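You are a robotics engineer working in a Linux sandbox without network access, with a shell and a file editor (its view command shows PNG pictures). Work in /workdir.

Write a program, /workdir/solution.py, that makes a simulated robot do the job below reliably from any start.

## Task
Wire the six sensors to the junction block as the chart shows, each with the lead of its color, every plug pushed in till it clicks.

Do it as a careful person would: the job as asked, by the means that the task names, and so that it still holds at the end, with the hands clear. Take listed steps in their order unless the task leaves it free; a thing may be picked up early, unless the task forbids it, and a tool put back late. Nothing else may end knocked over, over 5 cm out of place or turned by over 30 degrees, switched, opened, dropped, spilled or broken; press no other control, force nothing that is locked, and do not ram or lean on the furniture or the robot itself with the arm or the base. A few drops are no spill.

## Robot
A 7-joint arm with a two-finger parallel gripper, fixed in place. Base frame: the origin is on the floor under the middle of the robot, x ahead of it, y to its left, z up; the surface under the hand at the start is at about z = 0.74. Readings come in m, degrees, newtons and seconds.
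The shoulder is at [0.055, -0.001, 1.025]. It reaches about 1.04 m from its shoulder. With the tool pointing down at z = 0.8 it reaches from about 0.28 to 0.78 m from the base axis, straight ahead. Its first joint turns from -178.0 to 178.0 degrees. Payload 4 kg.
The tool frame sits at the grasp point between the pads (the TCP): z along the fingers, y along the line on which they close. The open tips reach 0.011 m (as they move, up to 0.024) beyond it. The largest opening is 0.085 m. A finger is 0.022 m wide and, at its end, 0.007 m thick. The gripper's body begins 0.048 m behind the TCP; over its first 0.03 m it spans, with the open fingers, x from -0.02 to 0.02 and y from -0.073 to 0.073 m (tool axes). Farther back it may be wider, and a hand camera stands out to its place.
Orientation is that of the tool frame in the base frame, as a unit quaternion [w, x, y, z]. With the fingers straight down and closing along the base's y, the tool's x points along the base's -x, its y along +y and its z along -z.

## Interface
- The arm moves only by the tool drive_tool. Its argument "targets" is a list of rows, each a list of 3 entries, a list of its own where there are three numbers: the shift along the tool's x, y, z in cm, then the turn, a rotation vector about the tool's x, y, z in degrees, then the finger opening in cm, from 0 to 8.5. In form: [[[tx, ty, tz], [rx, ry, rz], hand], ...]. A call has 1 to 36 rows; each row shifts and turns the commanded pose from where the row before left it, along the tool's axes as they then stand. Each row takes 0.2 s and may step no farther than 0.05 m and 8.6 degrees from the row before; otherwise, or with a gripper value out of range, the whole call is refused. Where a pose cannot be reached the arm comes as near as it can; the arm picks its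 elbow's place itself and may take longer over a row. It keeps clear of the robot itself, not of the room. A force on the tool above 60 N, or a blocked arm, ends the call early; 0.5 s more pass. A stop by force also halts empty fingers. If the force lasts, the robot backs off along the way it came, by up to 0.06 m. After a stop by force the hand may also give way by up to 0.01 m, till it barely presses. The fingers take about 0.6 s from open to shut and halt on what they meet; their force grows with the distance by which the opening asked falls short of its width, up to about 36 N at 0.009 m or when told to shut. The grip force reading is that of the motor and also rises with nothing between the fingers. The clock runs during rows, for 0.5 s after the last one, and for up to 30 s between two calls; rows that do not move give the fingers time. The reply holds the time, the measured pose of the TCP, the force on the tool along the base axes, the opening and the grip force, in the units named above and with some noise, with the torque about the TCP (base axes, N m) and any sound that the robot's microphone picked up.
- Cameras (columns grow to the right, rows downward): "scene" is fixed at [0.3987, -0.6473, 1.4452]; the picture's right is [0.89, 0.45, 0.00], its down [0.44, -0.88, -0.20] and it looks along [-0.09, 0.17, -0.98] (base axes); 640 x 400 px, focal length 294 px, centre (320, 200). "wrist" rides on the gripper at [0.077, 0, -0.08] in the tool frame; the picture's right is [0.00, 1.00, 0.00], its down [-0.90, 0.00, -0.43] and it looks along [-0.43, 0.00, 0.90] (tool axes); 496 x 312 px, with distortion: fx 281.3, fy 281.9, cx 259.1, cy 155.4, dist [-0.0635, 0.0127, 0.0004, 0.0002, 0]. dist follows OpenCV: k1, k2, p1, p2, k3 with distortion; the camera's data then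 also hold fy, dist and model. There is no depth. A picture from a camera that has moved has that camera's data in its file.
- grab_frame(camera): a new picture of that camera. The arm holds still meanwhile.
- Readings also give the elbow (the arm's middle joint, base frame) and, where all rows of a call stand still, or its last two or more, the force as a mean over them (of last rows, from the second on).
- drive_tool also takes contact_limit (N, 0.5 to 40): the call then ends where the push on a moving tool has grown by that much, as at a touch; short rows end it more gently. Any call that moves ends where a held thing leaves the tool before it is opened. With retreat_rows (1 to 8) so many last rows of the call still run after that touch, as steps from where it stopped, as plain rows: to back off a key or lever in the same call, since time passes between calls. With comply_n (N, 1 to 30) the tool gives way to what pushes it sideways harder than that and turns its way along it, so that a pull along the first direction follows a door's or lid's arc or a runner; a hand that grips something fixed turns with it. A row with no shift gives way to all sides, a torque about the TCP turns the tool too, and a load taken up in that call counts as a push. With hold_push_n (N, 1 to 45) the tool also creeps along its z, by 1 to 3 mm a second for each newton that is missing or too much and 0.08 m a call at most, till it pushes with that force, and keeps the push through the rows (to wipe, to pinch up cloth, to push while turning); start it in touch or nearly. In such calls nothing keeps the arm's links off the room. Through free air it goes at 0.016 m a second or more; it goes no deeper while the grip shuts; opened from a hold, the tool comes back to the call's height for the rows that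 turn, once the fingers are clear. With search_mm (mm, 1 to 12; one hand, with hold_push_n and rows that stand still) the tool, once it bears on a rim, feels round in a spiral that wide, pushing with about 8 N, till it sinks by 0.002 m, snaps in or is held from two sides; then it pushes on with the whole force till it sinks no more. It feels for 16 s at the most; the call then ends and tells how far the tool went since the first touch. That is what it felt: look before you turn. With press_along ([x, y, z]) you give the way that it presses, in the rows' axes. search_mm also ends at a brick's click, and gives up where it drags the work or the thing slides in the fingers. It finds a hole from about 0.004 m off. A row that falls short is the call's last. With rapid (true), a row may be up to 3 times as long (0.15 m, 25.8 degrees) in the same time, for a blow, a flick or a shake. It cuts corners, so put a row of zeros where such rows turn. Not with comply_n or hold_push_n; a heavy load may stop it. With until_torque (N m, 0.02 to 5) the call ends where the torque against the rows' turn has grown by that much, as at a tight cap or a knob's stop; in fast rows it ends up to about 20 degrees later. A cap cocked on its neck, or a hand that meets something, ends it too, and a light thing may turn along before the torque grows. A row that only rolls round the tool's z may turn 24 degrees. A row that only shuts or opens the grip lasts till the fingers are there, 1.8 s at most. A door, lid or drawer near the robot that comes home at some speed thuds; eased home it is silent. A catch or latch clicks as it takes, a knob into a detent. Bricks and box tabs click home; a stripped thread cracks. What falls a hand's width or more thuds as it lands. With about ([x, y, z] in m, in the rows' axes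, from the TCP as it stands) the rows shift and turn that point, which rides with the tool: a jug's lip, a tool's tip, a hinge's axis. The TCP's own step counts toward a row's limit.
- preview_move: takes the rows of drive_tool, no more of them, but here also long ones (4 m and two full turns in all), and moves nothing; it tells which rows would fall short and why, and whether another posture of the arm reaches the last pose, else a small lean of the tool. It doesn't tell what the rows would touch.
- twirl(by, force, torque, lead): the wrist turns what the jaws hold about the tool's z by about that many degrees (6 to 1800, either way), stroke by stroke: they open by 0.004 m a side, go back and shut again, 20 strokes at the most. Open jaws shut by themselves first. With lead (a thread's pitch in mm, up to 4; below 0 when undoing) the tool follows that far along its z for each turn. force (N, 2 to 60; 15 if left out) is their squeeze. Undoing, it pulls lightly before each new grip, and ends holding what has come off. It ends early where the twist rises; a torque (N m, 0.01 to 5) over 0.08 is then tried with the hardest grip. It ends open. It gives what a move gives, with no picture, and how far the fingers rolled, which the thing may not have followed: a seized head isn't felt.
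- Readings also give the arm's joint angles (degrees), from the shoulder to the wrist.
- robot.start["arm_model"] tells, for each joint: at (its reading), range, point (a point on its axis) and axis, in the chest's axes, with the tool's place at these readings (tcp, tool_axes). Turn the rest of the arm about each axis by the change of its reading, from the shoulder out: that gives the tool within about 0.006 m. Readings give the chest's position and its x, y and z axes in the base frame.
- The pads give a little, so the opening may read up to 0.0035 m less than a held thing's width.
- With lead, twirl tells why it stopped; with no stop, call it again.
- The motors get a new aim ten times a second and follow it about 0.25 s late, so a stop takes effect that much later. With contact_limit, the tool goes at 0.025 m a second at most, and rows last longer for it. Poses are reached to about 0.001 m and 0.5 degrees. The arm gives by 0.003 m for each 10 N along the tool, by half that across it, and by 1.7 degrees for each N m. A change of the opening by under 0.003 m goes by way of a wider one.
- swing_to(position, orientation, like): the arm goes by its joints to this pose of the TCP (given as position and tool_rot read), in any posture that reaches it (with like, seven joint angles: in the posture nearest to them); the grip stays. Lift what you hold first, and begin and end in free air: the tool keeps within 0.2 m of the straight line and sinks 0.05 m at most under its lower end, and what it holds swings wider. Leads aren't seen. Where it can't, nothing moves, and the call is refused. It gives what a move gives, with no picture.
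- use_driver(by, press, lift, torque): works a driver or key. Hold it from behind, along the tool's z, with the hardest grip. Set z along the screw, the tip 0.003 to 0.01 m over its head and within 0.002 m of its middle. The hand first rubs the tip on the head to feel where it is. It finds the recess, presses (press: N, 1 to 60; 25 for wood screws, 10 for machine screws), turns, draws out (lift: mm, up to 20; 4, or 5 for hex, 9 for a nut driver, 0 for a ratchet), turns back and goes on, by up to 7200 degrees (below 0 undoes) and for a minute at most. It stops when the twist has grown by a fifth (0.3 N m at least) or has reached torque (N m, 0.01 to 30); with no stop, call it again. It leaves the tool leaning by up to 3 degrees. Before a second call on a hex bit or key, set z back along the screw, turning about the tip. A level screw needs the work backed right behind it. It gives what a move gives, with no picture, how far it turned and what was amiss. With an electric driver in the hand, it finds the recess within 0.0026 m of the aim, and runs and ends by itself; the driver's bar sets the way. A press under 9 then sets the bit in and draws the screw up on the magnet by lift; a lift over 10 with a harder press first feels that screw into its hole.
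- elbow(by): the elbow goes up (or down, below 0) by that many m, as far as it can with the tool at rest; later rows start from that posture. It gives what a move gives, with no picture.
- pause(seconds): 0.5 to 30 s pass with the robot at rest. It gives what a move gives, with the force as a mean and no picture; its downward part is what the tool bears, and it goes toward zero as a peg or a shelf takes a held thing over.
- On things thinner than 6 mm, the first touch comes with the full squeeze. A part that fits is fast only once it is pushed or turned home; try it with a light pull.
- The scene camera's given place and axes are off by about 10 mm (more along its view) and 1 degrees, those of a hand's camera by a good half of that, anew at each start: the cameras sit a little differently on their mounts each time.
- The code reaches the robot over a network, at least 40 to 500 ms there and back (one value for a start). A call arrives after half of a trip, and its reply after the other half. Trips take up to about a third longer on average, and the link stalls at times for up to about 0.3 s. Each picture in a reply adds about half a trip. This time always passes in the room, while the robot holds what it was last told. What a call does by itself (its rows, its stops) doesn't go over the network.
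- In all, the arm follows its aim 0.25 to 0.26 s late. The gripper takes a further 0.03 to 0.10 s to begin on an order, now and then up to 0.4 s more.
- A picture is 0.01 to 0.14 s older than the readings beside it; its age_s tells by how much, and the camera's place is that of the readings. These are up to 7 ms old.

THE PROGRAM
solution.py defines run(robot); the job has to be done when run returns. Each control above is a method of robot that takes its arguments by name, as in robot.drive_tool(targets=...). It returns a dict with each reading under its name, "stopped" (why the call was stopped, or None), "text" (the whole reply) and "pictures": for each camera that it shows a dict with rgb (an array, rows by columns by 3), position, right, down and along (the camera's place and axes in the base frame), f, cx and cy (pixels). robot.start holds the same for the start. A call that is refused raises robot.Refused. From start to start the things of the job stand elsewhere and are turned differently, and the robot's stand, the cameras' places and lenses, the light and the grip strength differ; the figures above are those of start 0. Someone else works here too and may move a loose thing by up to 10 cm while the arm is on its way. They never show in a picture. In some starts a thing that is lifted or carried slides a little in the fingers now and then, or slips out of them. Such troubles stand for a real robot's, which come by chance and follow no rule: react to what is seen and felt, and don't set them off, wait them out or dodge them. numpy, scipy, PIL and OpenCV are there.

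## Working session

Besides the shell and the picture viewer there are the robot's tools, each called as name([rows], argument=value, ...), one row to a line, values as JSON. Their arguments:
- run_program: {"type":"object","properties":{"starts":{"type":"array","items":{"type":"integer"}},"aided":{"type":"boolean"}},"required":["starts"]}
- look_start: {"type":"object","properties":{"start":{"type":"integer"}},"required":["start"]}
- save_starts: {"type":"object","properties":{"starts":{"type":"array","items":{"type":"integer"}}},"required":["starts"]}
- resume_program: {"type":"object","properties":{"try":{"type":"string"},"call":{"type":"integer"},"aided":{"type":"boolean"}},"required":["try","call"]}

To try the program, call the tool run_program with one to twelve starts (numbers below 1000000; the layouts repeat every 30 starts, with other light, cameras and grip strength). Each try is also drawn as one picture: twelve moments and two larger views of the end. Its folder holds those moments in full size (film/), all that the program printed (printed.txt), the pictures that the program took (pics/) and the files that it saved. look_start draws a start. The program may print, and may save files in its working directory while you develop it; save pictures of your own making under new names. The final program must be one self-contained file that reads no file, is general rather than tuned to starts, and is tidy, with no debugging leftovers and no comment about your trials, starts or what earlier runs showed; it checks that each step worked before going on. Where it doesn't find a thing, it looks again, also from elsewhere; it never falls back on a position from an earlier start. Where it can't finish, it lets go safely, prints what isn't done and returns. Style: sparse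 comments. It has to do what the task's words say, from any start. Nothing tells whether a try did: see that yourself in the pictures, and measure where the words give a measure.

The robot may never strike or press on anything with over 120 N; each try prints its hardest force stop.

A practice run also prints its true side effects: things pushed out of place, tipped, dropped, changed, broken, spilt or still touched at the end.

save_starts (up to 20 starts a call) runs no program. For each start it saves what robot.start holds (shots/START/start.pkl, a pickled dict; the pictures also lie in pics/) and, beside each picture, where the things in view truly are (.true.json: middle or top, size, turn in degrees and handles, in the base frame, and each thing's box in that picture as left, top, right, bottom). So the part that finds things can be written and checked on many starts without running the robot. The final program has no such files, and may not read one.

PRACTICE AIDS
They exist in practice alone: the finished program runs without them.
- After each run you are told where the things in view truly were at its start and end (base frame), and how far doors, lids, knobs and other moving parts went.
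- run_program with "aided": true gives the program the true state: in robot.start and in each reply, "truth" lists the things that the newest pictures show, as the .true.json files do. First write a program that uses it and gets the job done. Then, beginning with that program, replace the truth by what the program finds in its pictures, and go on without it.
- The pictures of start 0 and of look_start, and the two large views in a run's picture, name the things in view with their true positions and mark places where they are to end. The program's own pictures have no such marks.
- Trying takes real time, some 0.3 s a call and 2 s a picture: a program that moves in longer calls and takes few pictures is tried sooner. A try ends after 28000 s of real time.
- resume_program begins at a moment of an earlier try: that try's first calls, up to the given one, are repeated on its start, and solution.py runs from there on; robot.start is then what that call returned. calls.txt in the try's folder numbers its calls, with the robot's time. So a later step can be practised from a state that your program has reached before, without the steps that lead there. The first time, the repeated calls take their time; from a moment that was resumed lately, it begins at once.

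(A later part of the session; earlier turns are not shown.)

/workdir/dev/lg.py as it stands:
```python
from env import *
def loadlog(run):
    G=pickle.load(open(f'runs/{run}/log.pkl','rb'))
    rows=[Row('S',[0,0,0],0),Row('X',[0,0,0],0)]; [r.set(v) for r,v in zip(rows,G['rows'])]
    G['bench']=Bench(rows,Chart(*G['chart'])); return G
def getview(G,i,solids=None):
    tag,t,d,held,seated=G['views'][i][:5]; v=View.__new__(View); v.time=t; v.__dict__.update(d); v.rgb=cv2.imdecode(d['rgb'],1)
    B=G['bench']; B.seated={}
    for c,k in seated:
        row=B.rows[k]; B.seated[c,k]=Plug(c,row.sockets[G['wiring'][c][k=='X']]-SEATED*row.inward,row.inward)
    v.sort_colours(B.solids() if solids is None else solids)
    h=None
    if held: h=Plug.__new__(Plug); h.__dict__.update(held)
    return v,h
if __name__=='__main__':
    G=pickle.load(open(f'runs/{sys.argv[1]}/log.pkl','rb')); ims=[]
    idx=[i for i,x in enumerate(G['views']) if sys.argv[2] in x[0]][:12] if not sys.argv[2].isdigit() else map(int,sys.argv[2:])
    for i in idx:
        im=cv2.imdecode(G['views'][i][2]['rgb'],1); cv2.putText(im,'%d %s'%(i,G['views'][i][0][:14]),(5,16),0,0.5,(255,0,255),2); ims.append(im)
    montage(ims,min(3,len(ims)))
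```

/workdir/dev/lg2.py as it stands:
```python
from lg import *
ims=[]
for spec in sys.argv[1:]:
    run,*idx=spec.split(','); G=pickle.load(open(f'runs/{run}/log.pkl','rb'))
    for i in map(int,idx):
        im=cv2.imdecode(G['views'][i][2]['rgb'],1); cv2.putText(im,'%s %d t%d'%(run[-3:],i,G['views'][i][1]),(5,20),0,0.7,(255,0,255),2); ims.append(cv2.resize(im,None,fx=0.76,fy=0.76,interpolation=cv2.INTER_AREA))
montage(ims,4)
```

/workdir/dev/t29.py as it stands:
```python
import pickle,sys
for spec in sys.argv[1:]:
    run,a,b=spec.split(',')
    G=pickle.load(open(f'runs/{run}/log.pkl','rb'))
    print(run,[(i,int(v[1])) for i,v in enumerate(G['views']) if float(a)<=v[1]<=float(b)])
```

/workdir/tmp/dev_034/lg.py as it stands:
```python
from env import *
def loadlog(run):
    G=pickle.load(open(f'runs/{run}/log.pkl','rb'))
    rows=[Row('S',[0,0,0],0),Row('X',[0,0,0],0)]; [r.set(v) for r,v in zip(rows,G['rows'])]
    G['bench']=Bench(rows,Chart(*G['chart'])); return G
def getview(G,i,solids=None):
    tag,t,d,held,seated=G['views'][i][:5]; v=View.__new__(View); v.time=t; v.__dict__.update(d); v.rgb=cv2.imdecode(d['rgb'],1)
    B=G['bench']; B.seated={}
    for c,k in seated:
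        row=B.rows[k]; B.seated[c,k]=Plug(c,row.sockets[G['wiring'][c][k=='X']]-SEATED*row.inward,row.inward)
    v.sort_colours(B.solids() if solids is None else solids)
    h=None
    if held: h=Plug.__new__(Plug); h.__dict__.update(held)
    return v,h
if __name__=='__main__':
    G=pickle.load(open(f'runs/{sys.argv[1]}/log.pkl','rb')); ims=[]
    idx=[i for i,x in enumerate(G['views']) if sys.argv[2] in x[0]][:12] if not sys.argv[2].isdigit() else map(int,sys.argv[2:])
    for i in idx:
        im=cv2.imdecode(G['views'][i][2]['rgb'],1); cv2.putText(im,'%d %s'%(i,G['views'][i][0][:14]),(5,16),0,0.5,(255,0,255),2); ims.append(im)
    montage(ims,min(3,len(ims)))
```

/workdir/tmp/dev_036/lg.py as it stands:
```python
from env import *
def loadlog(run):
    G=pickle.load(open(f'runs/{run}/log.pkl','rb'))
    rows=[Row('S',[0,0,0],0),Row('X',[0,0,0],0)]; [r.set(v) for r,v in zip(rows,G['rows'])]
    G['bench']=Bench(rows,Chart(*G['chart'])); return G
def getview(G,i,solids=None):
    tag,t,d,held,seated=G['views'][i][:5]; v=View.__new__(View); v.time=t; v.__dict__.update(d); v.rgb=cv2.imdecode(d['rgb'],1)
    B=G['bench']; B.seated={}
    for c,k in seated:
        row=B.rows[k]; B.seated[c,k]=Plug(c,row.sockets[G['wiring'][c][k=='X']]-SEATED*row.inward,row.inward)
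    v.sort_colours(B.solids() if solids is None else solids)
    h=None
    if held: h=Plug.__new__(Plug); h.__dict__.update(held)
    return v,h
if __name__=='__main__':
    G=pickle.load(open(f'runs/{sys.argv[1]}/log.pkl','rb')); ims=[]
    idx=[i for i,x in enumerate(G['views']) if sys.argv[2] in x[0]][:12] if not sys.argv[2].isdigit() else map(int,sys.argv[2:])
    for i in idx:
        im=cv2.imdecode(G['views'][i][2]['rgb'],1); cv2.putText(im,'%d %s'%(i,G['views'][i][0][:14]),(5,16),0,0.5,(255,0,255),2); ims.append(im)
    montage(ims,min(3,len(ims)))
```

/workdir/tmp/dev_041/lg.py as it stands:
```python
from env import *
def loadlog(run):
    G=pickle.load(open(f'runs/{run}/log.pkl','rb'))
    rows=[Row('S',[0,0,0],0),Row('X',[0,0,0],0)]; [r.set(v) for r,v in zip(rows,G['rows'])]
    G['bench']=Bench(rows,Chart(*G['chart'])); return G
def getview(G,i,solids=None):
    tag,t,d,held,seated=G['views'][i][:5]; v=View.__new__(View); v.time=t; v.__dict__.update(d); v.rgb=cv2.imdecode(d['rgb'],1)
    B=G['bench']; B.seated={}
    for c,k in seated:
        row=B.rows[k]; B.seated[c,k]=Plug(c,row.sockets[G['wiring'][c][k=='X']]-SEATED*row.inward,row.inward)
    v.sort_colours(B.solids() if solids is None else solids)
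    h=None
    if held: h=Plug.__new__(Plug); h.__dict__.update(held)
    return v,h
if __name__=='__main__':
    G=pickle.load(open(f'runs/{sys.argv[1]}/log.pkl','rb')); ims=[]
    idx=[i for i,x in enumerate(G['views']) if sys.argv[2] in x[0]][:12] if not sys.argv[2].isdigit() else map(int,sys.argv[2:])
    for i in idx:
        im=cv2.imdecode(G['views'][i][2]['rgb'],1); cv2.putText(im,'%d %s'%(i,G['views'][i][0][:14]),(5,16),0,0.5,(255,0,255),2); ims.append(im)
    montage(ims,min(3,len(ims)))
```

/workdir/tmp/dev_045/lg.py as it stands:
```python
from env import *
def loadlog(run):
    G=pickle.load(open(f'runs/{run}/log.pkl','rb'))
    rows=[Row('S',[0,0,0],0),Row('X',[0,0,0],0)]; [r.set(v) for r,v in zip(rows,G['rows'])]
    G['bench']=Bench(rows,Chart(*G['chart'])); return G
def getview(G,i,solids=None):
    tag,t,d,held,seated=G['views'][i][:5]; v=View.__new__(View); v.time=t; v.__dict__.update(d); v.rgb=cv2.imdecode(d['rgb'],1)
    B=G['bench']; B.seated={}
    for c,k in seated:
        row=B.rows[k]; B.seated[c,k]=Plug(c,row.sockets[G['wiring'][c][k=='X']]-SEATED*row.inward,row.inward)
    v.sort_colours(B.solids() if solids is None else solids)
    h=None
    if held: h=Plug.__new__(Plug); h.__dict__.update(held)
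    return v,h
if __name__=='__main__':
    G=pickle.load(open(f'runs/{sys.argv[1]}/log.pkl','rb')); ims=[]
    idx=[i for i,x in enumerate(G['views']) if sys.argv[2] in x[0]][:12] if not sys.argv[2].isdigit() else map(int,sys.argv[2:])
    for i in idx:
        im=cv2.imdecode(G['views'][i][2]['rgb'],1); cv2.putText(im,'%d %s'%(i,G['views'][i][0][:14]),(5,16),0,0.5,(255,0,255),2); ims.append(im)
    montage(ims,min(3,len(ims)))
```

View /workdir/runs/049_start256/film.png

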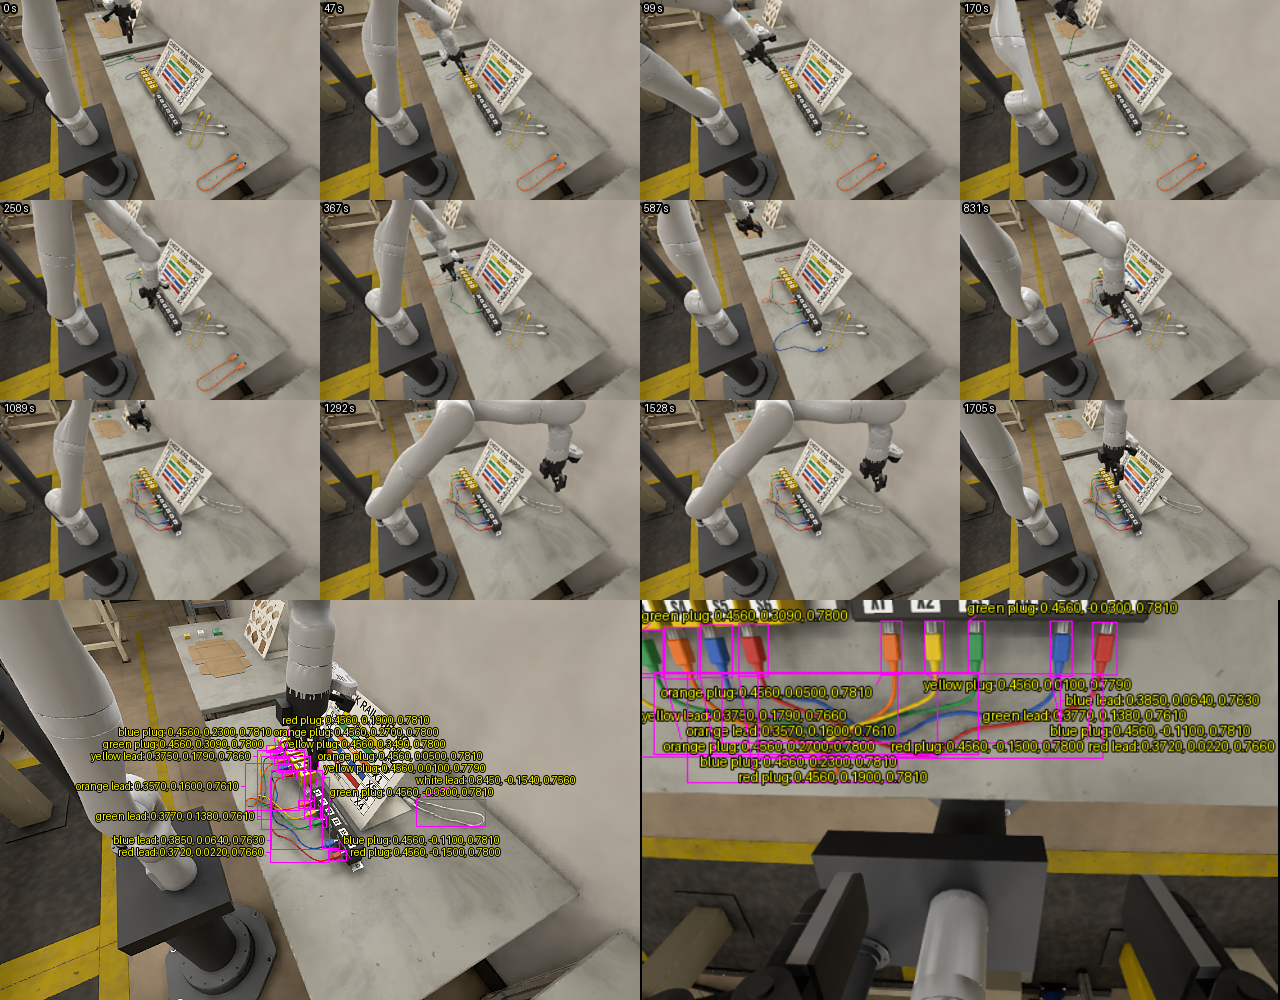

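```bash
cd /workdir; python3 dev/t29.py 049_start256,1080,1200 049_start277,90,900 049_start270,1130,1450; grep -n 'view' runs/049_start256/log.txt | awk '$2>1080 && $2<1125' | cut -c1-100
```

```text
049_start256 [(67, 1089), (68, 1092), (69, 1096), (70, 1099), (71, 1103), (72, 1109), (73, 1112), (74, 1118), (75, 1138), (76, 1141), (77, 1150), (78, 1154), (79, 1158), (80, 1162), (81, 1165), (82, 1174), (83, 1177), (84, 1181), (85, 1185), (86, 1189), (87, 1195)]
049_start277 [(8, 97), (9, 107), (10, 111), (11, 116), (12, 121), (13, 125), (14, 143), (15, 146), (16, 203), (17, 228), (18, 235), (19, 238), (20, 284), (21, 287), (22, 313), (23, 316), (24, 330), (25, 333), (26, 392), (27, 415), (28, 420), (29, 423), (30, 465), (31, 489), (32, 493), (33, 505), (34, 508), (35, 580), (36, 605), (37, 609), (38, 616), (39, 623), (40, 626), (41, 671), (42, 696), (43, 701), (44, 712), (45, 722), (46, 726), (47, 802), (48, 826), (49, 830), (50, 837), (51, 845), (52, 848), (53, 869), (54, 873), (55, 878), (56, 882), (57, 887), (58, 893), (59, 896)]
049_start270 [(75, 1138), (76, 1156), (77, 1160), (78, 1169), (79, 1172), (80, 1179), (81, 1182), (82, 1186), (83, 1198), (84, 1202), (85, 1209), (86, 1298), (87, 1302), (88, 1311), (89, 1314), (90, 1320), (91, 1323), (92, 1332), (93, 1334), (94, 1341), (95, 1344), (96, 1348), (97, 1352), (98, 1358), (99, 1362), (100, 1366), (101, 1376), (102, 1379), (103, 1386), (104, 1391), (105, 1394), (106, 1406), (107, 1411), (108, 1415), (109, 1419), (110, 1422), (111, 1429), (112, 1434), (113, 1438), (114, 1447)]
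```

View /workdir/runs/049_start277/film.png

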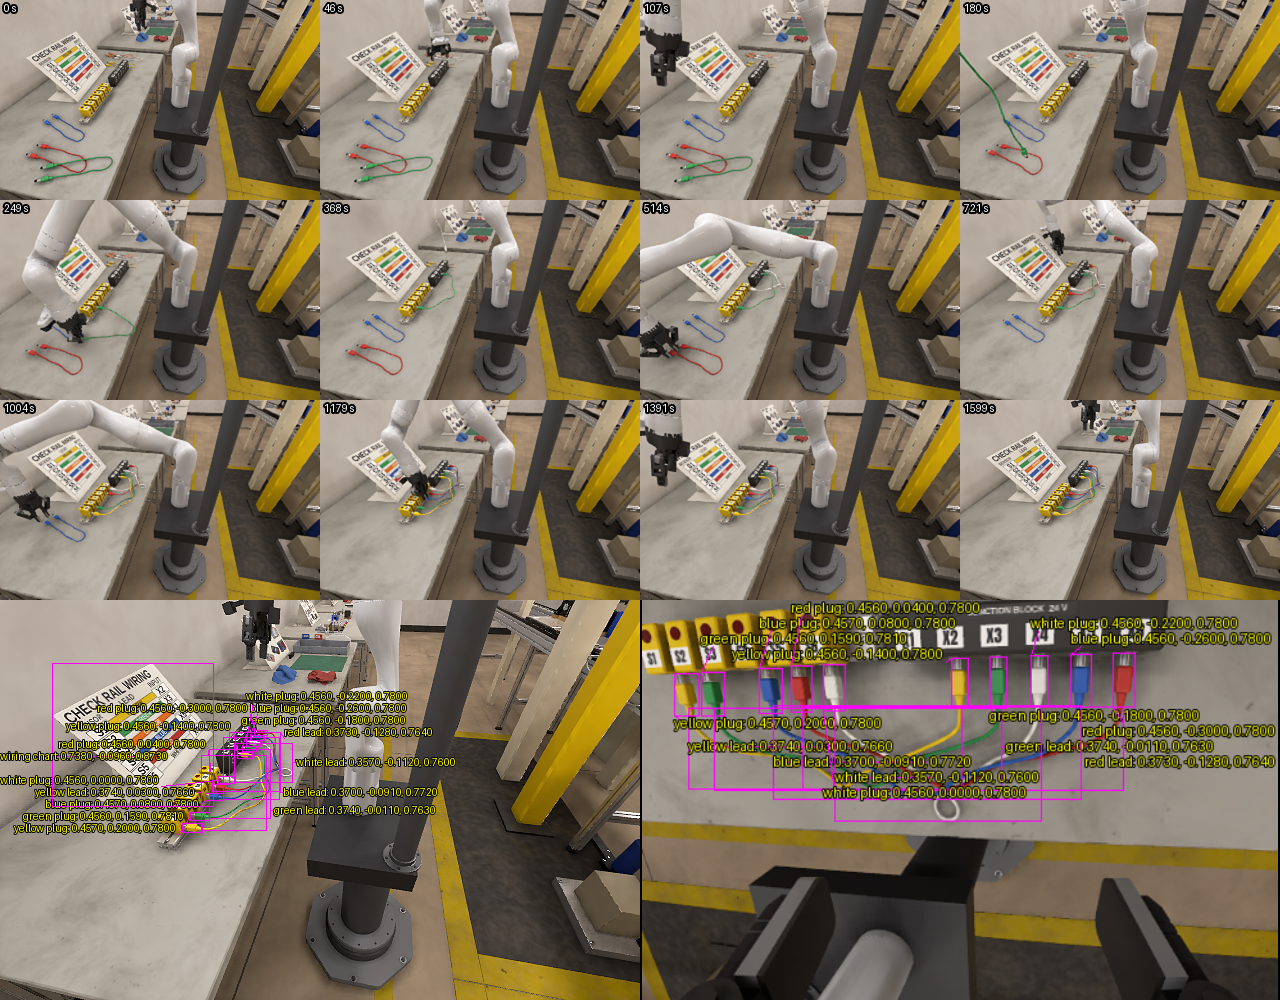

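```bash
cd /workdir; python3 dev/lg2.py 049_start277,12,13,22,23,24,25,27,38,42,43 049_start256,72,73,74,87 049_start270,79,84,85,95,105,106
```

```text
(no output)
```

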